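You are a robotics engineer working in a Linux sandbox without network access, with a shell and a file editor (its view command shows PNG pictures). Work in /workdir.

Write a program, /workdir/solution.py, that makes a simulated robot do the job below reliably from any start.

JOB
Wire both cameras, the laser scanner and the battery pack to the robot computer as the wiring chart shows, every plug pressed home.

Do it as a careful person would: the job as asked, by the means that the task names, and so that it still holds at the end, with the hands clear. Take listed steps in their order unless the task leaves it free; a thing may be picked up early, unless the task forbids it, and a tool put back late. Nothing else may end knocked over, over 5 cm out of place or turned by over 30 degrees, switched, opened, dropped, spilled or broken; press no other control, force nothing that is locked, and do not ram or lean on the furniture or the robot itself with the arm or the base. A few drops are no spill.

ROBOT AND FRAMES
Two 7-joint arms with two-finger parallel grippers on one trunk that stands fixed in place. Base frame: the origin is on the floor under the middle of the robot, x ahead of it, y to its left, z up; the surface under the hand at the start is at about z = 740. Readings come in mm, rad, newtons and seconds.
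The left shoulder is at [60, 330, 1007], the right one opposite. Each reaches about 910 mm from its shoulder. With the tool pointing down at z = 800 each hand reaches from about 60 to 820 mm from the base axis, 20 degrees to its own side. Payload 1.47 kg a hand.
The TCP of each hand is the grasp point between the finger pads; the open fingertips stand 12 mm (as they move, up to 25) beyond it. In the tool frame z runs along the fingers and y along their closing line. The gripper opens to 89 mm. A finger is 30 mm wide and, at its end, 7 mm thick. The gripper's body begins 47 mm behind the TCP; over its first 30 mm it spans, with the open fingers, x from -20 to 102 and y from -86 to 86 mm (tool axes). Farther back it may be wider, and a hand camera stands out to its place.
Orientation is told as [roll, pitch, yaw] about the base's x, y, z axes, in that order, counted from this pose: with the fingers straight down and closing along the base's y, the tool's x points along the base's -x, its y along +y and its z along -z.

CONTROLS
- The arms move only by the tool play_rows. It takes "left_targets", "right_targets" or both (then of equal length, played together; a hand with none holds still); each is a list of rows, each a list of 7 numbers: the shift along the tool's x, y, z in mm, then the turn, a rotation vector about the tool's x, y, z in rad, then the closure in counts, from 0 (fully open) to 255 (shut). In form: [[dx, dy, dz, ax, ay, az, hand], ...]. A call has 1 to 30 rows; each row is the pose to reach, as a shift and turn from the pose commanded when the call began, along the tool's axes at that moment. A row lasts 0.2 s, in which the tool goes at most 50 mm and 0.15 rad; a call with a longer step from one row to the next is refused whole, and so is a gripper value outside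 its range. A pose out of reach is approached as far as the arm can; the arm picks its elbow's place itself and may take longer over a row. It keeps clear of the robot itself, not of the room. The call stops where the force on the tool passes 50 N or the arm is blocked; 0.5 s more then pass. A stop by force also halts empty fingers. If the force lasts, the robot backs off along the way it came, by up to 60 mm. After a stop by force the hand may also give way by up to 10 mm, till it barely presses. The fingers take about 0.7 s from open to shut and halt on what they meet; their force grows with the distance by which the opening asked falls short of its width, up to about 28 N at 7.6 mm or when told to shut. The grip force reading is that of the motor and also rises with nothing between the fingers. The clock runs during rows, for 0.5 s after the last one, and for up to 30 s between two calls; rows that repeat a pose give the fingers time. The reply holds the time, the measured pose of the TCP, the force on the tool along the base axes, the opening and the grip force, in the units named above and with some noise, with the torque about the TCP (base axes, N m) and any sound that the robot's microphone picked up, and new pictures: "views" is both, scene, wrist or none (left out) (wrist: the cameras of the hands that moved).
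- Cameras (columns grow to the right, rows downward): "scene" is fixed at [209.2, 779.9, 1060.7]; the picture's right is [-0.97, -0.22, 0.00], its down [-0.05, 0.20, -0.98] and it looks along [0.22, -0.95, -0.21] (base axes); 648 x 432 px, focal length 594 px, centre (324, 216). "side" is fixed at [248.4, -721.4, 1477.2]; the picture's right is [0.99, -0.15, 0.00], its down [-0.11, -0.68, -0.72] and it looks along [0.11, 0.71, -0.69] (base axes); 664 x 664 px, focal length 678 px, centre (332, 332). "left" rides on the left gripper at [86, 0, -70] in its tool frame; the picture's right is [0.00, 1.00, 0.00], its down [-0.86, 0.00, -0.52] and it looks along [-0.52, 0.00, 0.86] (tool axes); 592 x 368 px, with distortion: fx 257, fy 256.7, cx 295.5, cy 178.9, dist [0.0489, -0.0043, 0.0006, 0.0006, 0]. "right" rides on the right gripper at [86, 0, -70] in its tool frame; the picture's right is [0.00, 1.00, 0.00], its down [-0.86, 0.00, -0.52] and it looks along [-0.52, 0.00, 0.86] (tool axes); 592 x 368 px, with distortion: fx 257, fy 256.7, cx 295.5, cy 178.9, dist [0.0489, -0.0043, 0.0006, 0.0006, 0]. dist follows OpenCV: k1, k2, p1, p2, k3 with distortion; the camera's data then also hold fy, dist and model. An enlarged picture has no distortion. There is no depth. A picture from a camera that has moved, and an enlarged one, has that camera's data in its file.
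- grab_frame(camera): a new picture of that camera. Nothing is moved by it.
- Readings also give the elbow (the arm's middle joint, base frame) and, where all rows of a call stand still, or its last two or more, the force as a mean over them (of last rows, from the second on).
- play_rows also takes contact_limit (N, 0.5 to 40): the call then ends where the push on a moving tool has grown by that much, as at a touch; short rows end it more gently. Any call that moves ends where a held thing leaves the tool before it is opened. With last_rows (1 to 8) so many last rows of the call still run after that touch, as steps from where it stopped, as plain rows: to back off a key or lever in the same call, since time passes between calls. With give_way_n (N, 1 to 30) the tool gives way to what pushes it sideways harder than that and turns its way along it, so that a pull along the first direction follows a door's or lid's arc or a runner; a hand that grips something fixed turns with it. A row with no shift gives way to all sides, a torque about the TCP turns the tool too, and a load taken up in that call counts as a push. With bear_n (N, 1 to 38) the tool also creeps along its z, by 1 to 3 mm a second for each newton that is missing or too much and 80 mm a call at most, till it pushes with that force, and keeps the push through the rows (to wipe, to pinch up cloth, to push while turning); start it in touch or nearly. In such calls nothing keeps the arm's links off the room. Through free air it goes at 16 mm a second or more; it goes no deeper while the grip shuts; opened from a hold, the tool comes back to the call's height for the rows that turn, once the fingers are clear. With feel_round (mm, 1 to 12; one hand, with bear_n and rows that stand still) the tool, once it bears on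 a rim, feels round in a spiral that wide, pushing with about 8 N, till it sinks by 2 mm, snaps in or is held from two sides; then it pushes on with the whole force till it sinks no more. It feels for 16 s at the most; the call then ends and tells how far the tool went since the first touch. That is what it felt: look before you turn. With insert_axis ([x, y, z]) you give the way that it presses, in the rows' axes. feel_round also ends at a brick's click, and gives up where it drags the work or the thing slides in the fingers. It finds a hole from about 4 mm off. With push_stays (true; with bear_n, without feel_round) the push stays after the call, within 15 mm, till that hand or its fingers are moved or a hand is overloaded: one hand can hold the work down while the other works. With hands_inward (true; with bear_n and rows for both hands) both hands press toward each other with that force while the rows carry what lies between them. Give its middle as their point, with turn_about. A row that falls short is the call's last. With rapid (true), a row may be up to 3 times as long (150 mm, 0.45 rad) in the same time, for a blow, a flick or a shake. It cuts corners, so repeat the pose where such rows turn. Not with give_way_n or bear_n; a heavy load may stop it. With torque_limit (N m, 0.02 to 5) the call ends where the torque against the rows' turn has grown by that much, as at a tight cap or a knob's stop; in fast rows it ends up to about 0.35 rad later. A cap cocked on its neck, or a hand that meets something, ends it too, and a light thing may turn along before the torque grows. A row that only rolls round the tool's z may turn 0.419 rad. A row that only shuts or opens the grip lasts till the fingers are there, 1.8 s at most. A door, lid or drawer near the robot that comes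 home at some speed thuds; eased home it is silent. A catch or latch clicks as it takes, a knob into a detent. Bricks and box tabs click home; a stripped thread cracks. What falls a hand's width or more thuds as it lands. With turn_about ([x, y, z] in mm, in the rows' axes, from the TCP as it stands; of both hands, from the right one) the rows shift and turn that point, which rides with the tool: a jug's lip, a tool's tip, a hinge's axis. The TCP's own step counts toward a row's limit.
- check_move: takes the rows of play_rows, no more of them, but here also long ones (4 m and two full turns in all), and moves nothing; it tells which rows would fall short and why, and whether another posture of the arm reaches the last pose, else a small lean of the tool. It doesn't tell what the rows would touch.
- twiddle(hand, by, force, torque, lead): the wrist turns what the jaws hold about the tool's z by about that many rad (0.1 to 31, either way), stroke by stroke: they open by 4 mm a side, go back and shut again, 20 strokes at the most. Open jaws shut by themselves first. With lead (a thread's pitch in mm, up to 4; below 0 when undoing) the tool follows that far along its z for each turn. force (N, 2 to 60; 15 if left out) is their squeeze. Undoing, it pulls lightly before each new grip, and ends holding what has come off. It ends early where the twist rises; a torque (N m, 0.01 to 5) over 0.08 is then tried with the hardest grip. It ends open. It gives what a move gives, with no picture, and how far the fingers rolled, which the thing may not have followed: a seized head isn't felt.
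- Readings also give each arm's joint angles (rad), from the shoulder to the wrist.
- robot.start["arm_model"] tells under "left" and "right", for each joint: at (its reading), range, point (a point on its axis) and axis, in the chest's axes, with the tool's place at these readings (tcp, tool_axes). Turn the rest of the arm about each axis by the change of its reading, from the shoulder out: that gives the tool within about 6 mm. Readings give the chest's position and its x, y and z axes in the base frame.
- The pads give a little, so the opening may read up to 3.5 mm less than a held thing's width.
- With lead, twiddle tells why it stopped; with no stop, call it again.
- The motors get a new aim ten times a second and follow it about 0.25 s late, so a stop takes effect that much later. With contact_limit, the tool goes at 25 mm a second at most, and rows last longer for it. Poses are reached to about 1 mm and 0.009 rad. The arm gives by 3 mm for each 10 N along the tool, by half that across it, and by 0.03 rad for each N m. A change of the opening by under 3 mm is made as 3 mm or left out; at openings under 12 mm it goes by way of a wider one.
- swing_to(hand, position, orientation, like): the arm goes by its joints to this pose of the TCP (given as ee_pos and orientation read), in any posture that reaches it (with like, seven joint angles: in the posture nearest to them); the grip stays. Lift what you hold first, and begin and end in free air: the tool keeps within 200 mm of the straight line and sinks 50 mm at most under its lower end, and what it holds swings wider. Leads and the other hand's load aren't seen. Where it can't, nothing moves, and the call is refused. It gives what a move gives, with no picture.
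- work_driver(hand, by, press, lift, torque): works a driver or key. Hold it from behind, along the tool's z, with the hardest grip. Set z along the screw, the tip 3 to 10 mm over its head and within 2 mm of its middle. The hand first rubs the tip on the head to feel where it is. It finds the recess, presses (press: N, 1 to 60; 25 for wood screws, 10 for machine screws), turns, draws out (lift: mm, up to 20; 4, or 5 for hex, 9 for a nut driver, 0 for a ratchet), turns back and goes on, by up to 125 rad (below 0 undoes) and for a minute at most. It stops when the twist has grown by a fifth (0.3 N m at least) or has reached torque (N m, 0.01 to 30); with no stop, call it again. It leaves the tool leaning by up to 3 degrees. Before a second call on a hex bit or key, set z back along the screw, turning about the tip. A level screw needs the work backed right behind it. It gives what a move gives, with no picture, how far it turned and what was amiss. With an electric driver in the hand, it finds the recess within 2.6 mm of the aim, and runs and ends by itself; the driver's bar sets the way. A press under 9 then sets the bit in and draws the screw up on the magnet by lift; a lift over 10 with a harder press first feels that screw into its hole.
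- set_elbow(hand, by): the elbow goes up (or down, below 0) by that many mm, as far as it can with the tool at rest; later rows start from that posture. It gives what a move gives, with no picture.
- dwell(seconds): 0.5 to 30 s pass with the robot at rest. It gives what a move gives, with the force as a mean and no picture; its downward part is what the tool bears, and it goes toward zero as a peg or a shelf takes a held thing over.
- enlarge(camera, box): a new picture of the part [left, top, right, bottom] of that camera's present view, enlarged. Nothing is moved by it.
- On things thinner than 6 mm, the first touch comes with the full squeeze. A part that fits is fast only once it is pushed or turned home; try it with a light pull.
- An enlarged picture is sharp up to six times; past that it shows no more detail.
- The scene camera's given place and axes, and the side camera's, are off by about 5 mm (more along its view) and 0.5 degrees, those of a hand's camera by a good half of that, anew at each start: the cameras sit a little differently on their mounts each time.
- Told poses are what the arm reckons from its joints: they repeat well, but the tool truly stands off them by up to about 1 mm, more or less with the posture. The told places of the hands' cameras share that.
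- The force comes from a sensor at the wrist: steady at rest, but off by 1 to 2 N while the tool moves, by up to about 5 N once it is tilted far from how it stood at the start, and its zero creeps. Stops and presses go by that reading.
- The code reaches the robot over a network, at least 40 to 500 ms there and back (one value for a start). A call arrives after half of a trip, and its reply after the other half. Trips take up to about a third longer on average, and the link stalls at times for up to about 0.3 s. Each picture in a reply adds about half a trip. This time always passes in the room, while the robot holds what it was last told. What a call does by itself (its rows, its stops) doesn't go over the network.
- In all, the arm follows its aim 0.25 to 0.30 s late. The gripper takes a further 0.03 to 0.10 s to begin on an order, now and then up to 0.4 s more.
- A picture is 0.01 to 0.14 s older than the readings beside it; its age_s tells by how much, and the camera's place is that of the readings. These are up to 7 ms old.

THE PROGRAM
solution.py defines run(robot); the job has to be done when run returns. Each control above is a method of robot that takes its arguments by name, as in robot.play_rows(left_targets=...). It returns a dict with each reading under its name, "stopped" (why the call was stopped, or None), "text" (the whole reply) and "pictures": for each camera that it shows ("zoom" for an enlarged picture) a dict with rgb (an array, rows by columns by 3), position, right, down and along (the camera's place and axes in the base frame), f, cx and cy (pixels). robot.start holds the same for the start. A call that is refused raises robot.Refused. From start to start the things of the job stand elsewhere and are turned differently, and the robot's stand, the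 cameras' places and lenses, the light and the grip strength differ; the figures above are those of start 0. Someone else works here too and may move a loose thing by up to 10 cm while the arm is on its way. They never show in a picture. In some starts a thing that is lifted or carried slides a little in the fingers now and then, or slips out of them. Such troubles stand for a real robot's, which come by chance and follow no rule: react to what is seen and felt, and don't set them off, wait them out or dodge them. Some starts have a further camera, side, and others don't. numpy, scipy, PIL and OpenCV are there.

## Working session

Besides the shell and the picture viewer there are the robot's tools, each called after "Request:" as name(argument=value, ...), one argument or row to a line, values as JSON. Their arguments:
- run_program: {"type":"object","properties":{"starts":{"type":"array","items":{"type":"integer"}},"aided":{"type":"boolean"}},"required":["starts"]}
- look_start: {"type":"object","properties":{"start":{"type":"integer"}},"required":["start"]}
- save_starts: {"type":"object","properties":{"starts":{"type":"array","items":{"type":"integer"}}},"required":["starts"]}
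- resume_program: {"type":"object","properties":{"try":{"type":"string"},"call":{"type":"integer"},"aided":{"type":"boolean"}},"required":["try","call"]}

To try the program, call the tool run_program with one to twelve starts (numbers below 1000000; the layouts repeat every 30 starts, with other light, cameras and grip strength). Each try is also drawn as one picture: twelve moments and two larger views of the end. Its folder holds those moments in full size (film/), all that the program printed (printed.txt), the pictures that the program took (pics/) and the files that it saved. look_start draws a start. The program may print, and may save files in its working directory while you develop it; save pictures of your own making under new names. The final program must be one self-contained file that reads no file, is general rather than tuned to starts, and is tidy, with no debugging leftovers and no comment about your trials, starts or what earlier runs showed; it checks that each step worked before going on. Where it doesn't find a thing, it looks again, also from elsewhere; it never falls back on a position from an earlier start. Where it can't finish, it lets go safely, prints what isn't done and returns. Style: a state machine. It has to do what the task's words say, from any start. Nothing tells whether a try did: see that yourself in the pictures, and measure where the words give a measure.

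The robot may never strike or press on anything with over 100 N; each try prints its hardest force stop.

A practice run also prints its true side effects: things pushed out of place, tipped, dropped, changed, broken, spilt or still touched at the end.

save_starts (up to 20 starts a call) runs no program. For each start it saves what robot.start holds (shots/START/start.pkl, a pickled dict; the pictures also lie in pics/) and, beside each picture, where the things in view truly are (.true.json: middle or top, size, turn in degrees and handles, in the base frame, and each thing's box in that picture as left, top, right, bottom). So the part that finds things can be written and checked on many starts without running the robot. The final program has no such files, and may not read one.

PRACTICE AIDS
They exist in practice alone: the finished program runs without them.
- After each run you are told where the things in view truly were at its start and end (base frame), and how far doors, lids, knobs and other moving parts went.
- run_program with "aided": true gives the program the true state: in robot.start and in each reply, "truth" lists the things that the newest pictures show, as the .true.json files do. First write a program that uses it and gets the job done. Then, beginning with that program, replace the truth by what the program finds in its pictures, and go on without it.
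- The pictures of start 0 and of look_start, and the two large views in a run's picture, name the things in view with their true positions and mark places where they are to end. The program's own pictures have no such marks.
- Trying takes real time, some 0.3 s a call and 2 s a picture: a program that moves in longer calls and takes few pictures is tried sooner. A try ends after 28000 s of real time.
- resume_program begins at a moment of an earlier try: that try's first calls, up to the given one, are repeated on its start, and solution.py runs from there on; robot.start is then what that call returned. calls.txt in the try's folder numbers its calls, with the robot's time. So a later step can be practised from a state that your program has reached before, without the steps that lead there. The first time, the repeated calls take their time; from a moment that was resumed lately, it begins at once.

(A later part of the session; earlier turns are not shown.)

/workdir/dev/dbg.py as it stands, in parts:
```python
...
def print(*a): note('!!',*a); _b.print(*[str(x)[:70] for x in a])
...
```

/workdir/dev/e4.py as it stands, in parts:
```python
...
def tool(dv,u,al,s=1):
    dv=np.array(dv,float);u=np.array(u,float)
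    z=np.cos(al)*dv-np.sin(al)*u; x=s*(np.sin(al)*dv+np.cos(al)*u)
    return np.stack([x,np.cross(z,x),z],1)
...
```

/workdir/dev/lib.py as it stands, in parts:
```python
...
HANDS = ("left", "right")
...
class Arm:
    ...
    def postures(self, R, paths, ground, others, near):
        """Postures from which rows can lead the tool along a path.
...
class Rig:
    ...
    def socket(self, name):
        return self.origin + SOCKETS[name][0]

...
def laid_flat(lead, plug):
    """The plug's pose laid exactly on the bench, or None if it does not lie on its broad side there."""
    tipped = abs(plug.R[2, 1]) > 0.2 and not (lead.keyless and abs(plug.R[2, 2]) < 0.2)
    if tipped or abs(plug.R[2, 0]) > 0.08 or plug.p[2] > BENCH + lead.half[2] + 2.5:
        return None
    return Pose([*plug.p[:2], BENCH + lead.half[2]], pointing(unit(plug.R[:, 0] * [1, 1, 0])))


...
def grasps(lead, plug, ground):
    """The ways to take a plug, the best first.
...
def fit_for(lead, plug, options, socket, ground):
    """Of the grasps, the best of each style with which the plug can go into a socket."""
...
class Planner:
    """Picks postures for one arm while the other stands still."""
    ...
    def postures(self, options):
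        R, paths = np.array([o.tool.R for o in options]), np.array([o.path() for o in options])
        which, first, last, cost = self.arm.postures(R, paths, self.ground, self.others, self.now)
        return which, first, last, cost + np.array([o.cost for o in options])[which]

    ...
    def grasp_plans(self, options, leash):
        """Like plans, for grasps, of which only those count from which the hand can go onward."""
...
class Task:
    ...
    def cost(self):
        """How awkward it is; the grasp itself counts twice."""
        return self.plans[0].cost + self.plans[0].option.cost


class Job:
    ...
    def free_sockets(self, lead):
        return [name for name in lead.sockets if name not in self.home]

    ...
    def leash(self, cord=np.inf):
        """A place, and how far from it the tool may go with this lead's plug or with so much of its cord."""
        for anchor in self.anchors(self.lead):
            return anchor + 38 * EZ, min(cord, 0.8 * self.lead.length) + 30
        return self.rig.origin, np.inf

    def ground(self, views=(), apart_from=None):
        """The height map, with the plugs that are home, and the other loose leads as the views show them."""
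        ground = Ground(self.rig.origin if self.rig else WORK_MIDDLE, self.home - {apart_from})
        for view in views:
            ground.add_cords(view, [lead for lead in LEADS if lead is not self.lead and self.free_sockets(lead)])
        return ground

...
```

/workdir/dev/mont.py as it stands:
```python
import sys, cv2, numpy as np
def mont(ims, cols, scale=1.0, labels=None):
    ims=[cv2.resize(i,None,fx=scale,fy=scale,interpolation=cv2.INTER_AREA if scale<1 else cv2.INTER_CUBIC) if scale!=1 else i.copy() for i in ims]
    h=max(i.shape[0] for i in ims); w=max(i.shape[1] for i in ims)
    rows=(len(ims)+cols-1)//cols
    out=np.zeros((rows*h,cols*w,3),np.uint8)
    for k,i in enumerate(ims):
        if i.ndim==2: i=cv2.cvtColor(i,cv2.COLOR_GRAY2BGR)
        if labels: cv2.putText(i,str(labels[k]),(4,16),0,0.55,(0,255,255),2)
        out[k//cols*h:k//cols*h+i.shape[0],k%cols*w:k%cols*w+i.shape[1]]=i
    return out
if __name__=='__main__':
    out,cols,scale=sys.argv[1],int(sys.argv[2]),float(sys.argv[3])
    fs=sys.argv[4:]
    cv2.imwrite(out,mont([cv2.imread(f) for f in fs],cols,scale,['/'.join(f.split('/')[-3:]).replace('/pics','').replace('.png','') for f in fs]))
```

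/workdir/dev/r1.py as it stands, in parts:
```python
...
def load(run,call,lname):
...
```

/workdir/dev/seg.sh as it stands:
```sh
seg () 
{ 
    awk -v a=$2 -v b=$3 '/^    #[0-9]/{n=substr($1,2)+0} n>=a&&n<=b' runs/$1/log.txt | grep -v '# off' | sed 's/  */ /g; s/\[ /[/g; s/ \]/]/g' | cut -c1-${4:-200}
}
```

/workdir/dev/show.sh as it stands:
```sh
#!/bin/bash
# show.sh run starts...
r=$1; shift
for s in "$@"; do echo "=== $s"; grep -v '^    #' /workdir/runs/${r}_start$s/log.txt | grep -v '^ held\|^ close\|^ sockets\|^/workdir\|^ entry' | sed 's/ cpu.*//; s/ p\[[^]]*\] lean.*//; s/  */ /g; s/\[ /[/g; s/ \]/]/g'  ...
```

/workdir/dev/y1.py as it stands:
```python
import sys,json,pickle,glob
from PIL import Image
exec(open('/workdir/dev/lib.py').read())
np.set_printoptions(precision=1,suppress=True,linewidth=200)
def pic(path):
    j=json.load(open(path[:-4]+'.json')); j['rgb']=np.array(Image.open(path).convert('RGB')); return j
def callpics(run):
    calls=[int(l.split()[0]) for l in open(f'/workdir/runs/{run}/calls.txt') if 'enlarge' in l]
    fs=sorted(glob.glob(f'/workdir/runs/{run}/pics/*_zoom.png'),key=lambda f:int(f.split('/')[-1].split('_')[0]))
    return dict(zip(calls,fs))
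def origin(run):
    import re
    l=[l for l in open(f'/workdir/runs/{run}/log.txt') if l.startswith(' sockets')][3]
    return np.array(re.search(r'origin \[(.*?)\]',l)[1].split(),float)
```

```bash
cd /workdir && dev/show.sh 031 95 | cut -c1-150 | grep -v "^ standing"; grep -n "^ sockets" runs/031_start95/log.txt | sed 's/  */ /g' | cut -c1-120
```

```text
=== 95
 under red orange d001
 under orange red d001
 under red orange d002
 under orange red d002
 under orange red d003
 under orange red d004
 under red orange d005
 under orange red d005
 under red orange d006
 under orange red d006
UPPER ['red', 'green', 'purple'] of 4
 plug red p[-107.5 212.3 746.] d[-3 100 0] roll-2 [0.94, 0.97] d007
 plug red p[-118.9 -77.1 746.8] d[10 -100 -1] roll3 [0.81, 0.75] d009
#40 TASK red 12 V left y-77 plan15.9 grasp12.3 (1, 35)
 plug green p[-145. -148. 747.] d[3 -100 1] roll0 [0.75, 0.63] d011
 plug green p[-154. 183.6 746.1] d[-3 100 1] roll-0 [0.96, 0.96] d013
#44 TASK green NET right y-148 plan7.1 grasp0.9 (-1, 80)
 press 1 SNAP at [-0.2 0.5 2.4] 2.4@3 3.0@5 3.9@6 6.6@6 7.1@8 7.8@11 8.3@13 8.7@15 12.4@12 12.4@18 end [-0. 0.1] [1.1 0.2]
 plug green p[-143. 160.2 750.1] d[-88 47 -4] roll89 [0.61, 0.62] d018
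#88 TASK green LASER left y160 plan26.8 grasp2.0 (1, 55)
 REFUSED left [1.31, 0.41, -1.18, 2.18, 0.57, 0.83, 2.01] [1.99, -0.59, -1.95, 2.22, 0.05, 0.53, 1.76]
 REFUSED left [0.85, 0.42, -0.96, 2.12, 1.18, 1.02, 1.04] [2.0, -1.11, -1.94, 1.82, -0.04, 0.94, 1.45]
 press 1 SNAP at [-0.8 0.2 2.9] 2.0@3 3.3@6 6.2@5 6.7@8 7.3@13 7.4@15 7.7@19 8.8@20 10.2@20 12.8@22 end [-1.6 -0.] [-0.1 0.6]
 under red orange d023
 under orange red d023
 under red orange d024
 under orange red d024
 under red orange d025
 under orange red d025
 under red orange d026
 under orange red d026
UPPER ['red', 'orange', 'purple'] of 3
 plug red p[-118.3 -76.6 747.] d[10 -100 -1] roll3 [0.61, 0.51] d027
 plug red p[-106.9 212.7 747.1] d[-2 100 0] roll-2 [0.38, 0.59] d029
#139 TASK red 12 V left y-77 plan17.9 grasp12.3 (1, 35)
 plug orange p[-131. 96.5 746.4] d[-6 100 -2] roll0 [0.48, 0.62] d031
 plug orange p[-112.5 -272.4 746.3] d[9 -100 1] roll1 [0.74, 0.58] d033
#143 TASK orange LEFT left y97 plan10.3 grasp2.9 (1, 45)
 press 1 SNAP at [0.3 0.1 2.5] 1.5@3 2.6@6 2.8@8 4.1@10 5.1@14 9.1@9 9.1@15 9.3@19 end [0.6 0.1] [0.9 0.1]
 plug orange p[-74.1 -58.1 745.9] d[-32 -95 0] roll0 [0.55, 0.43] d038
#182 TASK orange CAM B left y-58 plan56.3 grasp48.1 (1, 55)
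 plug orange p[-73.9 -57.9 745.6] d[-32 -95 -1] roll-0 [0.48, 0.35] d040
#192 TASK orange CAM B left y-58 plan64.9 grasp56.7 (1, 55)
#192 TASK orange None left y-58 plan4.3 grasp2.2 ()
#192 DONE search
#199 DONE fetch
#203 DONE lay_down
 plug orange p[-191.8 150.5 746.5] d[-98 -19 -7] roll-1 [0.88, 0.93] d042
#213 TASK orange CAM B left y150 plan4.0 grasp0.1 (-1, 72)
 press 1 SNAP at [0. -0.5 2.5] 2.1@3 3.5@5 3.9@8 5.4@10 6.2@11 10.6@10 10.6@13 10.6@16 10.8@21 end [-0.5 0.3] [0.9 -0.6]
UPPER ['red', 'purple'] of 2
 plug red p[-22.1 107.1 785.2] d[33 -94 -4] roll1 [0.8, 0.8] d047
#254 TASK red NONE
 plug purple p[-239.3 173.6 746.2] d[-1 100 1] roll0 [0.67, 0.88] d049
 plug purple p[-233.4 -237.7 746.5] d[1 -100 0] roll-0 [0.96, 0.95] d051
#258 TASK purple RIGHT right y-238 plan7.3 grasp0.1 (-1, 72)
 press 1 SNAP at [-0.3 -0.1 2.5] 1.4@3 2.0@6 3.3@8 3.6@10 4.6@13 5.0@16 9.0@12 9.0@18 end [-0.3 0.5] [-0.4 0.3]
 plug purple p[-172.7 33.7 745.3] d[-78 63 0] roll0 [0.96, 0.97] d056
#301 TASK purple CAM A right y34 plan3.5 grasp0.1 (-1, 72)
 press 1 SNAP at [0. 0.3 2.5] 0.7@4 1.4@5 1.7@8 2.7@9 3.5@11 4.0@14 4.3@14 4.4@17 8.0@15 8.4@18 end [-0.4 0.4] [-1. -0.9]
 plug red p[-21.3 106.6 785.2] d[35 -93 -3] roll1 [0.68, 0.71] d061
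#342 TASK red NONE
 plug red p[-21.7 106.6 785.] d[36 -93 -3] roll2 [0.92, 0.88] d063
 noplug red [541.2 357. 746.] ['d065', 'd066']
#354 TASK red NONE
#354 TASK red NONE
#354 TASK red None left y275 plan15.3 grasp0.6 ()
#354 DONE search
#362 DONE fetch
 REFUSED left [2.17, -0.22, -2.06, 2.33, -0.5, 0.57, 1.57] [1.47, 0.23, -1.18, 2.39, 0.0, 0.44, 0.61]
 REFUSED left [2.25, -0.25, -1.96, 2.34, -0.79, 0.61, 1.18] [1.29, 0.23, -0.86, 2.27, -0.17, 0.61, 0.06]
 REFUSED left [2.44, -0.42, -1.94, 2.2, -0.92, 0.9, 0.57] [0.95, 0.32, -0.43, 2.03, -0.08, 0.89, -0.74]
 REFUSED left [2.66, -0.66, -1.94, 1.97, -0.88, 1.2, -0.21] [0.58, 0.48, -0.01, 1.71, 0.04, 1.19, -1.57]
 REFUSED left [2.82, -0.93, -1.9, 1.66, -0.78, 1.44, -1.03] [0.24, 0.72, 0.41, 1.44, 0.13, 1.38, -2.32]
#371 DONE lay_down
 plug red p[-177.7 -65.2 748.5] d[10 100 2] roll41 [0.35, 0.33] d067
 plug red p[-131.8 -17.6 749.] d[70 71 -3] roll-39 [0.56, 0.68] d069
#382 TASK red BATT right y-18 plan3.8 grasp0.0 (-1, 72)
 press 1 SNAP at [-0.7 -0.1 3.] 0.9@4 2.0@6 2.9@8 3.5@10 4.2@13 8.9@10 8.9@14 8.9@18 end [-0. -0.] [0.4 0.5]
 plug red p[-77.1 -79.2 747.4] d[-90 -42 -8] roll-3 [0.84, 0.87] d074
#420 TASK red 12 V left y-79 plan35.7 grasp21.4 (-1, 80)
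 plug red p[-77. -79.1 747.3] d[-90 -42 -7] roll-1 [0.76, 0.85] d076
#431 TASK red 12 V left y-79 plan35.7 grasp21.4 (-1, 80)
#431 TASK red None left y-79 plan4.6 grasp3.6 ()
#431 DONE search
#438 DONE fetch
#441 DONE lay_down
 plug red p[-83.6 -113.1 746.6] d[-89 -46 0] roll-2 [0.76, 0.8] d080
#452 TASK red 12 V left y-113 plan36.6 grasp21.4 (-1, 80)
 plug red p[-83.1 -113.3 746.7] d[-89 -46 0] roll-0 [0.59, 0.69] d082
#463 TASK red 12 V left y-113 plan49.7 grasp34.5 (-1, 80)
#463 TASK red None left y-113 plan1.1 grasp0.0 ()
#463 DONE search
#471 DONE fetch
#474 DONE lay_down
 plug red p[-83.6 -112.4 746.1] d[-88 -47 0] roll-2 [0.74, 0.81] d086
#485 TASK red 12 V left y-112 plan49.7 grasp34.5 (-1, 80)
 plug red p[-83.5 -112.3 746.4] d[-88 -47 0] roll-1 [0.58, 0.66] d088
#496 TASK red 12 V left y-112 plan49.7 grasp34.5 (-1, 80)
#496 TASK red None left y-104 plan7.8 grasp6.8 ()
#496 DONE search
#503 DONE fetch
#506 DONE lay_down
 plug red p[-84.8 -107.5 746.3] d[-92 -40 0] roll-2 [0.71, 0.8] d092
#517 TASK red 12 V left y-107 plan36.1 grasp21.4 (-1, 80)
 plug red p[-85. -107.4 746.3] d[-91 -40 0] roll-1 [0.7, 0.78] d094
#528 TASK red 12 V left y-107 plan36.0 grasp21.4 (-1, 80)
#528 TASK red None left y-57 plan8.0 grasp1.0 ()
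#528 DONE search
#540 DONE fetch
#546 DONE lay_down
INSPECT home ['CAM A', 'CAM B', 'LASER', 'LEFT', 'RIGHT']
UPPER ['red', 'green'] of 2
 plug red p[-104.1 -96.6 748.6] d[3 100 4] roll59 [0.81, 0.73] d120
 plug red p[-85.3 -120.7 753.2] d[64 -67 -38] roll-23 [0.73, 0.86] d122
#593 TASK red BATT left y-121 plan5.6 grasp2.3 (1, 55)
 press 1 press at [0.1 -0.2 2.5] 1.8@2 3.1@4 3.5@6 3.6@9 3.8@10 4.2@14 4.2@16 end [1.5 0.1] [1.2 -0.9]
 press 1 press at [1.3 -0.2 -3.8] 3.7@10 3.8@12 end [1.2 -0.2] [1.2 -0.7]
 press 1 MISS at [0.9 -0.1 -3.6] 3.8@10 3.8@11 end [0.9 -0.1] [-0.5 0.9]
 press 2 SNAP at [1.3 0. 2.3] 1.8@2 2.5@4 3.2@6 4.3@8 4.7@11 5.1@13 5.3@15 5.6@17 11.7@14 11.8@18 end [1.9 -0.3] [0.5 0.]
UPPER ['red', 'green'] of 2
 plug red p[-57.7 -60.1 752.2] d[-43 82 -38] roll2 [0.64, 0.76] d133
#660 TASK red 12 V right y-60 plan10.9 grasp5.3 (1, 45)
#662 TASK green NET STANDING left y-16 plan3.7 grasp0.6 (1, 45)
 press 0 push_home at [-0.3 0.2 -9.6] 9.9@10 10.6@11 11.6@12 end [-0.3 0.] [0.3 -1.5]
 PUSH_HOME True
 press 0 release at [-0.9 -0.4 -11.2] 11.8@7 12.3@9 12.2@12 12.3@14 12.4@18 12.4@20 12.4@24 12.5@26 12.5@30 12.5@33 12.6@36 end [-3.5 -1.2] [0.4 -0.8]
 plug red p[-50.3 -57.7 752.4] d[-19 89 -41] roll-6 [0.38, 0.46] d141
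#703 TASK red 12 V right y-58 plan27.9 grasp22.3 (1, 35)
 plug red p[-50.2 -57.6 752.8] d[-20 90 -39] roll1 [0.64, 0.74] d143
#717 TASK red BATT right y-128 plan6.8 grasp0.9 (-1, 72)
#717 DONE search
#731 DONE hoist
#736 DONE lay_down
 plug red p[-196.6 121.5 749.1] d[9 100 1] roll46 [0.49, 0.63] d149
 plug red p[-158.9 24. 748.6] d[39 -92 0] roll70 [0.69, 0.68] d151
#748 TASK red 12 V left y24 plan5.8 grasp1.9 (1, 35)
 press 1 SNAP at [-0.4 0.2 2.6] 0.8@6 2.6@5 3.1@8 3.9@9 4.7@10 5.4@14 5.7@15 9.7@13 9.6@18 end [1.5 0.3] [0.9 -0.1]
 plug red p[-48.6 -77.1 753.2] d[-12 -92 -38] roll-34 [0.54, 0.41] d156
#787 TASK red BATT left y-77 plan43.3 grasp39.4 (1, 35)
 plug red p[-48.2 -77. 753.2] d[-11 -92 -38] roll60 [0.35, 0.31] d158
#799 TASK red BATT right y-77 plan48.8 grasp45.8 (-1, 72)
#799 TASK red None right y-115 plan2.9 grasp0.0 ()
#799 DONE search
!! fetch: the fingers did not shut on the red lead
 plug red p[-48.9 -76.4 753.5] d[-10 -92 -38] roll-38 [0.75, 0.69] d160
#816 TASK red BATT left y-76 plan43.1 grasp39.4 (1, 35)
 plug red p[-48.9 -76.6 753.5] d[-9 -92 -39] roll55 [0.62, 0.53] d162
#828 TASK red BATT left y-77 plan40.1 grasp36.8 (1, 35)
#828 TASK red None left y-98 plan9.9 grasp0.5 ()
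#828 DONE search
#836 DONE fetch
#840 DONE lay_down
INSPECT home ['CAM A', 'CAM B', 'LASER', 'LEFT', 'NET', 'RIGHT']
 plug red p[-27.4 -48.5 795.8] d[93 -35 -9] roll0 [0.75, 0.65] d188
 plug red p[-133.5 -144.8 748.6] d[-100 5 0] roll-29 [0.85, 0.88] d190
#888 TASK red 12 V right y-48 plan12.7 grasp2.3 (1, 63)
 press 1 SNAP at [0.6 -0.2 2.2] 1.6@3 2.1@5 3.4@8 3.9@11 4.3@14 4.8@16 5.4@18 5.8@21 9.2@19 end [-1.9 0.1] [-0.9 -0.8]
 plug red p[-58.7 -155.6 749.1] d[-86 48 -17] roll6 [0.9, 0.84] d195
#927 TASK red BATT right y-156 plan83.1 grasp67.3 (1, 55)
 plug red p[-58.7 -155.4 749.1] d[-86 48 -17] roll2 [0.86, 0.94] d197
#939 TASK red BATT right y-155 plan83.2 grasp67.3 (1, 55)
#939 TASK red None right y-120 plan11.4 grasp2.2 ()
#939 DONE search
!! OUT OF BUDGET
real 1453
9: sockets 7 origin [625.5 76.8 0.3] [ 0.4 -0.2 2.6] [0. 0. 0.]
11: sockets 7 origin [624.9 72. -0.3] [-1.5 -1. 6.6] [2.4 0.2 3.4]
18: sockets 4 origin [625. 72. -0.1] [-3.4 -1. 6.1] [2.4 0.3 3.3]
27: sockets 4 origin [625.1 71.9 -0.2] [-3.4 -1. 6.1] [ 3.2 -1.3 3.6]
91: sockets 1 origin [625.2 71.9 -0.2] NET[ 0.6 -0.2 0.3]
171: sockets 1 origin [625.2 71.9 -0. ] LASER[ 0.1 -0.1 0.2]
265: sockets 1 origin [625.1 71.9 0.1] LEFT[0.1 0.3 0.2]
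378: sockets 1 origin [625.1 72. 0.1] CAM B[-0.1 0.5 -0.1]
459: sockets 1 origin [625.2 72. 0. ] RIGHT[ 0.3 -0. 0.1]
526: sockets 0 origin [625.2 72. 0. ]
666: sockets 1 origin [625.2 72. 0. ] BATT[ 0.4 -0.3 0.2]
983: sockets 0 origin [625.2 72. 0. ]
1254: sockets 1 origin [625.2 72. 0.1] 12 V[0.1 0.3 0.1]
1460: sockets 0 origin [625.2 72. 0.1]
```

```bash
cd /workdir && . dev/seg.sh; seg 031_start95 431 443 130; echo; seg 031_start95 463 476 130; echo; seg 031_start95 528 548 150; R=runs/031_start95; ls $R/film; python dev/mont.py /tmp/m1.png 3 0.7 $R/pics/383_zoom.png $R/pics/418_zoom.png $R/pics/419_zoom.png $R/d074_far.jpg $R/d080_far.jpg $R/d086_far.jpg 2>&1 | tail -1; ls $R/pics | awk -F_ '$1>400 && $1<470' | grep png | tr '\n' ' '
```

```text
 #431 swing r t575 p[465.7 -215.3 1063.5] q[1.5 0.4 -1.8 1.9 0.9 1.8 2.7] F[-0.1 0.8 0.5] M[-15. -3. -1.] gap17.7 
#431 TASK red 12 V left y-79 plan35.7 grasp21.4 (-1, 80) p[-4.8 -0. 20.4] lean-75.7 yaw-0.0 roll-1.4 cpu1.1
#431 TASK red None left y-79 plan4.6 grasp3.6 () p[-0. -0. 24.9] lean90.0 yaw0.0 roll-17.2 cpu2.3
#431 DONE search
 #432 swing l t581 p[498.9 166.4 1175.6] q[1.1 -0.4 -0.7 1.9 0. 1.2 -2.6] F[-0.1 0.2 0.1] M[0. 2. 0.] gap24.0 
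 #433 swing l t583 p[540.9 8.6 909.8] q[0.7 0.3 -0.2 2. 0.3 0.7 -2.4] F[-0.2 0.4 -0.3] M[-5. -2. 0.] gap24.0 
 #434 play_ l t584 p[541.1 9. 910.2] q[0.7 0.3 -0.2 2. 0.3 0.7 -2.4] F[-0.5 0.4 -0.1] M[-4. -3. 1.] gap24.0 
 #435 play_ l t586 p[543.4 3.2 781.3] q[0.6 0.5 -0.1 2. 0.5 0.4 -2.5] F[-0.5 -0.3 0.7] M[8. -3. 2.] gap24.0 
 #436 play_ l t588 p[545.4 -0.2 769.5] q[0.6 0.6 -0.1 2. 0.5 0.4 -2.5] F[0.1 0.6 0.5] M[-4. 6. -2.] gap24.0 
 #437 play_ l t589 p[545.4 -0.3 769.8] q[0.6 0.6 -0.1 2. 0.5 0.4 -2.5] F[-0.5 0.1 1.] M[-1. -6. 2.] gap12.8 
 #438 play_ l t594 p[545.1 -0. 850.2] q[0.7 0.4 -0.1 2. 0.4 0.6 -2.5] F[-0.8 0.4 0.2] M[-2. -8. 3.] gap12.8 
#438 DONE fetch
 #439 swing l t595 p[458.5 -55.8 850.1] q[0.9 0.4 -0.1 1.8 0.1 0.9 -2.4] F[-0.4 -0.2 -0.2] M[4. -4. -1.] gap12.8 
 #440 play_ l t596 p[458.7 -56. 799.6] q[0.9 0.5 -0.1 1.9 0.1 0.8 -2.4] F[0. 0.2 0.3] M[-2. 1. 0.] gap12.8 
 #441 play_ l t598 p[458.5 -56.1 774.5] q[0.8 0.5 -0.1 1.9 0.1 0.7 -2.4] F[-0.4 0.2 0.5] M[-2. -5. 0.] gap12.8 
#441 DONE lay_down
 #442 play_ l t599 p[458.5 -56.2 774.5] q[0.8 0.5 -0.1 1.9 0.1 0.7 -2.4] F[-0.4 -0.1 0.5] M[1. -6. -1.] gap24.5 
 #443 play_ l t602 p[458.3 -55.7 940.5] q[0.9 0.3 -0.1 1.7 0. 1.1 -2.4] F[0. 0.3 0.2] M[-5. 0. 0.] gap24.5 

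 #463 swing r t622 p[466. -215.2 1062.7] q[1.5 0.4 -1.8 1.9 0.9 1.8 2.7] F[-0.1 0.7 0.4] M[-12. -3. -2.] gap17.7 
#463 TASK red 12 V left y-113 plan49.7 grasp34.5 (-1, 80) p[-4.2 0.2 24.2] lean-80.0 yaw0.0 roll-10.5 cpu1.0
#463 TASK red None left y-113 plan1.1 grasp0.0 () p[0. 0. 19.4] lean90.0 yaw0.0 roll0.0 cpu2.4
#463 DONE search
 #464 swing l t628 p[488.2 266.9 1204.5] q[1.3 -0.5 -0.9 1.7 -0.2 1.5 -2.6] F[-0.3 0.2 0.2] M[1. 0. 1.] gap24.5 
 #465 swing l t629 p[525.7 83.7 1150.2] q[1.1 -0. -0.6 1.6 -0. 1.3 -2.3] F[0.2 -0.1 0.3] M[4. 5. -1.] gap24.5 
 #466 swing l t632 p[542.1 -40.7 910.5] q[0.8 0.5 -0.2 1.5 0.1 1.1 -2.1] F[-0.2 0.1 0.] M[-2. 0. -1.] gap24.5 
 #467 play_ l t633 p[542. -40.8 910.4] q[0.8 0.5 -0.2 1.5 0.1 1.1 -2.1] F[0.2 0. -0.2] M[-1. 5. -1.] gap24.5 
 #468 play_ l t636 p[542.5 -41.3 777.5] q[0.8 0.7 -0.1 1.6 0.1 0.8 -2.1] F[-0.1 0.2 0.2] M[-4. 0. 0.] gap24.5 
 #469 play_ l t637 p[542.4 -41.4 765.1] q[0.8 0.7 -0.1 1.6 0.1 0.8 -2.1] F[0.1 0.3 0.] M[-6. 4. 0.] gap24.5 
 #470 play_ l t639 p[542.4 -41.3 765.] q[0.8 0.7 -0.1 1.6 0.1 0.8 -2.1] F[-0.4 0.1 0.3] M[-3. -5. 0.] gap11.6 
 #471 play_ l t643 p[541.7 -41.3 850.2] q[0.8 0.6 -0.2 1.6 0.1 1. -2.1] F[-0.3 0.3 0.] M[-4. -4. -1.] gap11.6 
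#471 DONE fetch
 #472 swing l t644 p[458.4 -56. 850.4] q[0.8 0.4 -0.1 1.9 0. 0.9 -2.4] F[0. 0.4 0.3] M[-6. 3. 0.] gap11.6 
 #473 play_ l t646 p[458.5 -56. 794.5] q[0.8 0.5 -0. 1.9 0. 0.8 -2.4] F[-0.3 0.2 0.] M[-2. -4. -1.] gap11.6 
 #474 play_ l t648 p[458.7 -56.3 769.1] q[0.8 0.6 -0. 1.9 0. 0.7 -2.4] F[0. -0.1 0.1] M[2. 0. -1.] gap11.6 
#474 DONE lay_down
 #475 play_ l t649 p[458.6 -56.3 769.1] q[0.8 0.6 -0. 1.9 0. 0.7 -2.4] F[-0.1 -0.2 0.6] M[2. 0. 0.] gap23.6 
 #476 play_ l t651 p[458.5 -56. 940.] q[0.8 0.3 0. 1.7 -0. 1.1 -2.4] F[0. 0.3 0.5] M[-4. 1. -1.] gap23.6 

 #528 swing r t715 p[466.2 -214.8 1063.] q[1.5 0.4 -1.8 1.9 0.9 1.8 2.7] F[0.1 0.3 0.8] M[-12. -2. -1.] gap17.7 
#528 TASK red 12 V left y-107 plan36.0 grasp21.4 (-1, 80) p[-4.4 -0. 23.1] lean-80.2 yaw-0.0 roll-1.2 cpu0.9
#528 TASK red None left y-57 plan8.0 grasp1.0 () p[-0. -0. 15.9] lean-142.7 yaw-0.1 roll-0.2 cpu1.7
#528 DONE search
 #529 swing l t720 p[465.6 341.9 1166.4] q[1.3 -0.9 -1. 1.8 -0.3 1.5 -2.] F[-0.3 0.3 0.1] M[-1. 1. 1.] gap24.0 
 #530 swing l t721 p[465.1 286.8 1224.6] q[1. -0.7 -0.7 1.9 -0.2 1.3 -1.3] F[-0.6 0.7 0.] M[-4. -4. 0.] gap24.0 
 #531 swing l t723 p[481.2 212. 1225.3] q[0.8 -0.5 -0.4 1.9 -0.1 1.2 -0.5] F[-0.3 0.1 0.1] M[2. 1. -1.] gap24.0 
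 #532 swing l t725 p[510.3 143.1 1170.5] q[0.6 -0.3 -0.2 2. -0.1 1. 0.2] F[-0.9 0.3 0.1] M[2. -6. -1.] gap24.0 
 #533 swing l t726 p[538.1 93.6 1080.7] q[0.4 -0.1 0.1 2. -0. 0.8 1.] F[0.4 0.3 -0.2] M[-1. 6. -4.] gap24.0 
 #534 swing l t728 p[549.7 59.6 984.5] q[0.4 0.1 0.1 2.1 0.1 0.7 1.7] F[-0.4 0.1 -0.4] M[0. -4. 0.] gap24.0 
 #535 swing l t730 p[546.5 31.4 909.9] q[-0.1 0.2 0.6 2.1 0.1 0.5 2.4] F[-0.3 0.2 0.1] M[1. -1. 0.] gap24.0 
 #536 play_ l t731 p[546.5 31.5 909.8] q[-0.1 0.2 0.6 2.1 0.2 0.5 2.4] F[-0.7 -0.1 -0.1] M[4. -6. 2.] gap24.0 
 #537 play_ l t732 p[550.2 25.1 831.] q[0. 0.4 0.5 2.1 0.1 0.3 2.5] F[-0.6 0. 0.1] M[3. -5. 3.] gap24.0 
 #538 play_ l t734 p[552.4 20.1 820.2] q[0. 0.5 0.5 2.1 0. 0.3 2.5] F[-0.6 0.4 0.5] M[-1. -3. 2.] gap24.0 
 #539 play_ l t736 p[552.5 20.2 820.2] q[0. 0.5 0.5 2.1 0. 0.3 2.5] F[-0.6 0.3 -0.1] M[-2. -5. 3.] gap2.7 
 #540 play_ l t738 p[552. 20.4 849.9] q[0. 0.4 0.5 2.1 0.1 0.4 2.5] F[-0.6 0.4 0.1] M[1. -2. 1.] gap2.7 
#540 DONE fetch
 #541 swing l t739 p[532.4 -4.5 850.5] q[0.1 0.4 0.6 2. -0.5 0.6 2.3] F[0. 0.3 0.2] M[0. 0. 0.] gap2.7 
 #542 swing l t741 p[512.8 -30.5 850.] q[0.3 0.4 0.5 2. -1. 0.7 2.2] F[0.8 -0.4 0.] M[9. -3. 0.] gap2.7 
 #543 swing l t742 p[495.7 -53.9 849.6] q[0.4 0.4 0.5 2.1 -1.7 0.8 2.3] F[4.1 0.3 -0.3] M[11. -11. 3.] gap2.7 
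 #544 play_ l t744 p[498.8 -54.6 798.6] q[0.5 0.5 0.5 2.1 -1.8 0.9 2.4] F[6.5 0.4 3.4] M[9. -22. 8.] gap2.7 
 #545 play_ l t745 p[495.1 -54.9 796.5] q[0.5 0.5 0.5 2.1 -1.8 0.9 2.4] F[9.6 1.3 4.9] M[2. -31. 4.] gap2.7 
 #546 play_ l t746 p[497.3 -55.4 783.9] q[0.5 0.6 0.5 2.1 -1.9 0.9 2.4] F[0. 0.2 -0.3] M[7. 0. -7.] gap2.7 stopped in row 5 (left hand): the force on 
#546 DONE lay_down
 #547 play_ l t747 p[497.1 -55.5 783.9] q[0.5 0.6 0.5 2.1 -1.9 0.9 2.4] F[0.3 0.6 0.] M[3. 6. -12.] gap24.0 
 #548 play_ l t750 p[408.6 -55.1 940.1] q[0.5 0. 0.6 2.3 -1.4 0.8 2.1] F[-0.2 -0.3 -0.1] M[10. 2. -2.] gap24.0 
00_0s.png
01_45s.png
02_78s.png
03_129s.png
04_206s.png
05_286s.png
06_439s.png
07_571s.png
08_706s.png
09_871s.png
10_1018s.png
11_1231s.png

430_zoom.png 431_zoom.png 432_zoom.png 433_zoom.png 434_zoom.png 435_zoom.png 441_zoom.png 446_zoom.png 451_zoom.png 453_zoom.png 
```

```bash
cd /workdir && R=runs/031_start95; cat $R/calls.txt | sed -n 415,425p | cut -c1-100; python dev/mont.py /tmp/m1.png 3 0.7 $R/d074_far.jpg $R/d075_far.jpg $R/d076_far.jpg $R/d080_far.jpg $R/d081_far.jpg $R/d082_far.jpg  $R/film/05_286s.png $R/film/07_571s.png $R/film/11_1231s.png 2>&1 | tail -1
```

```text
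415 558.1 s swing_to
416 558.2 s enlarge
417 559.4 s dwell
418 559.5 s enlarge
419 559.7 s enlarge
420 559.9 s enlarge
421 563.3 s swing_to
422 564.8 s swing_to
423 566.8 s swing_to
424 567.9 s dwell
425 568.0 s enlarge
```

View /tmp/m1.png

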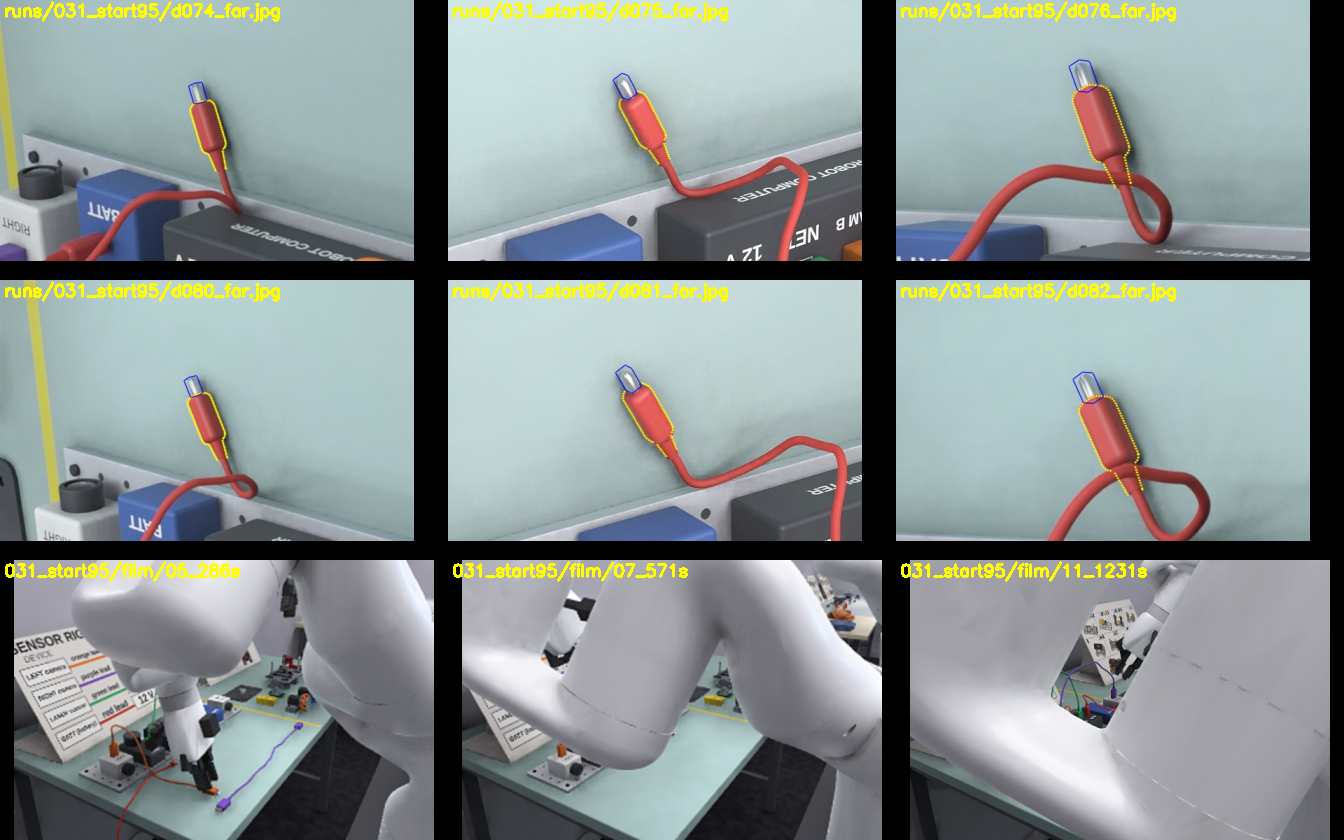

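```bash
cd /workdir && ls runs/031_start95/*.pkl | grep -v "/k[0-9]" | tr '\n' ' '; grep -n "def _pt" -A2 dev/dbg.py | cut -c1-420; cat dev/o10.py | head -50; cat src/d_hand.py
```

```text
runs/031_start95/p040_red.pkl runs/031_start95/p044_green.pkl runs/031_start95/p088_green.pkl runs/031_start95/p139_red.pkl runs/031_start95/p143_orange.pkl runs/031_start95/p182_orange.pkl runs/031_start95/p192_orange.pkl runs/031_start95/p213_orange.pkl runs/031_start95/p254_red.pkl runs/031_start95/p258_purple.pkl runs/031_start95/p301_purple.pkl runs/031_start95/p342_red.pkl runs/031_start95/p354_red.pkl runs/031_start95/p382_red.pkl runs/031_start95/p420_red.pkl runs/031_start95/p431_red.pkl runs/031_start95/p452_red.pkl runs/031_start95/p463_red.pkl runs/031_start95/p485_red.pkl runs/031_start95/p496_red.pkl runs/031_start95/p517_red.pkl runs/031_start95/p528_red.pkl runs/031_start95/p593_red.pkl runs/031_start95/p660_red.pkl runs/031_start95/p662_green.pkl runs/031_start95/p703_red.pkl runs/031_start95/p717_red.pkl runs/031_start95/p748_red.pkl runs/031_start95/p787_red.pkl runs/031_start95/p799_red.pkl runs/031_start95/p816_red.pkl runs/031_start95/p828_red.pkl runs/031_start95/p888_red.pkl runs/031_start95/p927_red.pkl runs/031_start95/p939_red.pkl runs/031_start95/rig.pkl 69:def _pt(s,r,t,*a):
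70-    _pickle.dump(dict(origin=s.rig.origin,home=s.home,lead=s.lead.name,plugs=[(p.p,p.R,n) for p,n in s.plugs[s.lead]],q={h:s.hands.joints(h) for h in HANDS},front=np.uint8(2*(s.ground(s.views).heights[90:410,380:1000]-BENCH).clip(0,120))),open(f'p{s.hands.ncall:03d}_{s.lead.name}.pkl','wb'))
71-    p=r and r.plans[0]; lead=s.lead
from r1 import *
J=load('018_start51',236,'purple'); A=J.hands.arms['right']; G=Ground(J.rig.origin,J.home)
a=np.array([0.9,-0.0,0.0,2.5,-0.5,1.3,2.7]); b=np.array([0.5,0.1,0.5,2.7,1.4,-0.7,2.7])
P=Planner(J.hands,'right',G)
for s in A.swings(a,b): print(A.forward(s)[0].round().tolist(),P.toll(s,J.leash())); print(s)
t=J.plan_task(); print(t.hand,t.socket,[(round(p.cost,1),p.option.style) for p in t.plans])

# ---------------------------------------------------------------- the hand

HAND_CAMERA = Pose([86, 0, -70], turn([0, -0.543, 0]) @ turn([0, 0, np.pi / 2]))
FINGER_WIDTH, FINGER_END = 30.0, 24.6
SHOW_GAP = 36.0
SHOWN_CORNERS = np.array([[15, 25.05, 23.2], [15, -25.05, 23.2]])  # of the fingers, at that opening


def looking(place, target, down):
    """The tool's pose that puts its camera at a place, aimed at a target."""
    along = unit(np.asarray(target, float) - place)
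    right = unit(np.cross(down, along))
    return Pose(place, np.stack([right, np.cross(along, right), along], 1)) * HAND_CAMERA.inverse()


def lowest_corner(tool):
    """The lower end of the fingers' front edge, midway between the two."""
    return min(tool.apply([[x * FINGER_WIDTH / 2, 0, FINGER_END] for x in (-1, 1)]), key=lambda corner: corner[2])


def box_skin(low, high, step):
    """Points on the faces of a box."""
    sides = [np.linspace(a, b, int(np.ceil((b - a) / step)) + 1) for a, b in zip(low, high)]
    points = np.stack(np.meshgrid(*sides), -1).reshape(-1, 3)
    return points[((points == low) | (points == high)).any(1)]


def finger_boxes(gap):
    """The corners of the two fingers' ends."""
    return [np.array(list(itertools.product((-15, 15), (side * gap / 2, side * (gap / 2 + 7)), (-12, FINGER_END))))
            for side in (1, -1)]


BODY_SKIN = np.vstack([box_skin((-33, -50, -170), (33, 50, -50), 14), box_skin((-60, -22, -124), (-37, 22, -87), 12),
                       box_skin((76, -14, -104), (112, 14, -70), 12)])  # the gripper's body and the camera


@functools.cache
def hand_skin(gap):
    """Points on the hand with its fingers so far open, and the room that each is to be left."""
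    inner = gap / 2
    finger = [box_skin((-15, max(inner - 4, 0), -12), (15, inner + 7, FINGER_END), 5),
              box_skin((-10, inner + 7, -22), (10, inner + 16, 13), 7)]
    finger += [box_skin((-9, inner + y, z - 14), (9, inner + y + 10, z), 9)
               for y, z in ((12, -20), (22, -28), (32, -35), (42, -42))]
    fingers = np.vstack(finger + [part * [1, -1, 1] for part in finger])
    return np.vstack([fingers, BODY_SKIN]), np.repeat([0.0, 6.0], [len(fingers), len(BODY_SKIN)])
```

```bash
cd /workdir && cat dev/r1.py; cat > dev/o11.py <<'EOF'
from r1 import *
import sys
run,call,lead=sys.argv[1],int(sys.argv[2]),sys.argv[3]
J=load(run,call,lead); L=J.lead; G=J.ground(J.views)
for plug,name in J.plugs[L]:
  print('plug',(plug.p-J.rig.origin).round(),plug.R[:,0].round(2))
  likely=laid_flat(L,plug) or plug
  opts=grasps(L,likely,G)
  for sk in J.free_sockets(L):
    fit=fit_for(L,likely,opts,J.rig.socket(sk),G)
    print(sk,[(g.style,round(g.cost,1)) for g in opts[:14]])
    for g in fit:
        out=[]
        for h in HANDS:
            P=Planner(J.hands,h,G); w,first,last,cost=P.postures([g]); pl=P.grasp_plans([g],J.leash())
            out.append((h,round(cost.min(),1) if len(cost) else None,round(pl[0].cost,1) if pl else None))
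        print('  ',g.style,round(g.cost,1),'z',g.tool.R[:,2].round(2),[round(e.cost,1) for e in g.onward],out)
EOF
cd dev && python o11.py 031_start95 420 red; python o11.py 031_start95 452 red
```

```text
from y1 import *
import time
class FH:
    def __init__(s,st,q): s.arms={h:Arm(st,h) for h in HANDS}; s.q=q; s.hubs={h:[np.array(st[h+'_joint angles']),*HUBS] for h in HANDS}
    def joints(s,h): return s.q[h]
def load(run,call,lname):
    st=int(run.split('start')[1]); start=pickle.load(open(f'/workdir/shots/{st%30}/start.pkl','rb'))
    d=pickle.load(open(f'/workdir/runs/{run}/p{call:03d}_{lname}.pkl','rb'))
    J=Job.__new__(Job); J.hands=FH(start,d['q']); J.rig=Rig(d['origin']); J.rig.__dict__.update(pickle.load(open(f'/workdir/runs/{run}/rig.pkl','rb')))
    J.home=d['home']; J.lead=[l for l in LEADS if l.name==lname][0]; J.plugs={J.lead:[(Pose(p,R),n) for p,R,n in d['plugs']]}
    J.pinched=[]; J.hitches,J.tries,J.presses=Counter(),Counter(),Counter(); J.task=None
    cp=callpics(run); wide=[]
    for c in sorted(cp):
        if c<=call:
            j=json.load(open(cp[c][:-4]+'.json'))
            if j['f']<450 and j['position'][2]>1040: wide.append(c)
    def V(c):
        p=pic(cp[c]); return View(p,J.rig.mount_error('left' if p['position'][1]>J.rig.origin[1] else 'right'))
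    J.wide=[V(c) for c in wide[-4:]]; J.views=J.wide[-2:]; J.calls=wide[-4:]
    return J
if __name__=='__main__':
    J=load('018_start51',291,'purple'); print(J.calls,[v.camera.p-J.rig.origin for v in J.wide]); J.views=J.wide[:2]
    L=J.lead; G=J.ground(J.views); a=J.anchor()
    spots=[(unrolled(L,p).shifted(-b*p.R[:,0]),L.half[2]) for p,_ in J.plugs[L] for b in (0,18)]+[(s,CORD_RADIUS) for s in cord_spots(J.wide,L,J.rig.origin,a)]
    for s,r in spots:
        op=pinches(L,s,r,a,np.clip(np.linalg.norm(s.p-a),110,natural_reach(L)),G)
        print(s.p-J.rig.origin,s.R[:,0].round(2),[round(float(g.cost)) for g in op],[[round(p.cost) for p in Planner(J.hands,h,G).grasp_plans(op,J.leash())] for h in HANDS])
    ims=[]
    for v in J.wide:
        im=v.rgb[:,:,::-1].copy()
        for s,r in spots: cv2.line(im,*[tuple(int(x) for x in v.project(s.apply([k,0,0]))) for k in (-5,5)],(0,255,255),1)
        ims.append(im)
    cv2.imwrite('/tmp/m.jpg',np.vstack([np.hstack(ims[:2]),np.hstack(ims[2:])]))
plug [-77. -79. 748.] [-0.9 -0.4 -0.1]
12 V [((-1, 80), np.float64(21.4)), ((-1, 80), np.float64(39.9)), ((-1, 72), np.float64(65.6))]
   (-1, 80) 21.4 z [-0.2 -0.1 -1. ] [np.float64(0.0), np.float64(1.0)] [('left', np.float64(21.4), np.float64(35.7)), ('right', np.float64(21.5), np.float64(41.6))]
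   (-1, 80) 39.9 z [-0.2  0.1 -1. ] [np.float64(0.0), np.float64(0.0)] [('left', np.float64(40.8), np.float64(61.5)), ('right', np.float64(39.9), np.float64(60.6))]
plug [ -84. -113.  747.] [-0.9 -0.5  0. ]
12 V [((-1, 80), np.float64(21.4)), ((-1, 80), np.float64(34.5)), ((-1, 80), np.float64(34.5)), ((1, 63), np.float64(59.8))]
   (-1, 80) 21.4 z [-0.1 -0.1 -1. ] [np.float64(0.0), np.float64(1.0)] [('left', np.float64(21.4), np.float64(36.5)), ('right', np.float64(21.4), np.float64(41.4))]
   (-1, 80) 34.5 z [-0.2  0.1 -1. ] [np.float64(0.0), np.float64(1.0)] [('left', np.float64(36.8), np.float64(62.6)), ('right', np.float64(34.5), np.float64(55.0))]
```

```bash
cd /workdir && for d in runs/0{18,19,20,21,22,23,24,31}_start*; do [ -f $d/log.txt ] || continue; n=$(wc -l < $d/calls.txt); f=$(grep -c "DONE fetch" $d/log.txt); m=$(grep -c "back_out" $d/log.txt); z=$(grep -c "^ sockets 0" $d/log.txt); h=$(grep -c '^!!' $d/log.txt); echo "$(basename $d | sed s/_start/:/) n$n f$f m$m z$z h$((h-1))"; done | paste - - - - -
```

```text
018:51 n629 f2 m0 z1 h10	018:65 n816 f5 m2 z2 h5	018:66 n485 f3 m0 z1 h0	018:67 n428 f1 m0 z0 h0	018:68 n523 f3 m5 z0 h0
018:69 n391 f0 m0 z1 h0	018:70 n510 f1 m0 z0 h3	018:71 n376 f0 m0 z0 h0	023:51 n425 f1 m0 z1 h0	023:70 n380 f0 m0 z1 h0
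023:72 n575 f2 m5 z0 h1	023:73 n383 f0 m0 z2 h0	023:74 n395 f0 m2 z4 h0	023:75 n407 f0 m0 z0 h1	023:76 n383 f0 m0 z0 h0
023:77 n391 f0 m0 z0 h0	023:78 n370 f0 m0 z1 h0	023:79 n455 f1 m6 z6 h0	024:80 n402 f0 m0 z1 h0	024:81 n559 f1 m16 z6 h1
024:82 n385 f0 m0 z2 h0	024:83 n415 f1 m0 z1 h0	024:84 n415 f1 m0 z0 h0	024:85 n515 f3 m0 z0 h1	024:86 n444 f1 m0 z0 h0
024:87 n438 f0 m2 z0 h1	024:88 n407 f1 m0 z0 h0	024:89 n588 f1 m0 z1 h7	031:90 n408 f1 m0 z0 h0	031:91 n491 f3 m0 z0 h0
031:92 n370 f0 m0 z0 h0	031:93 n418 f0 m0 z0 h0	031:94 n948 f1 m47 z4 h4	031:95 n943 f7 m1 z3 h1	031:96 n481 f2 m0 z0 h0
031:97 n423 f1 m0 z0 h0	031:98 n416 f1 m1 z1 h0	031:99 n490 f1 m0 z1 h2		
```

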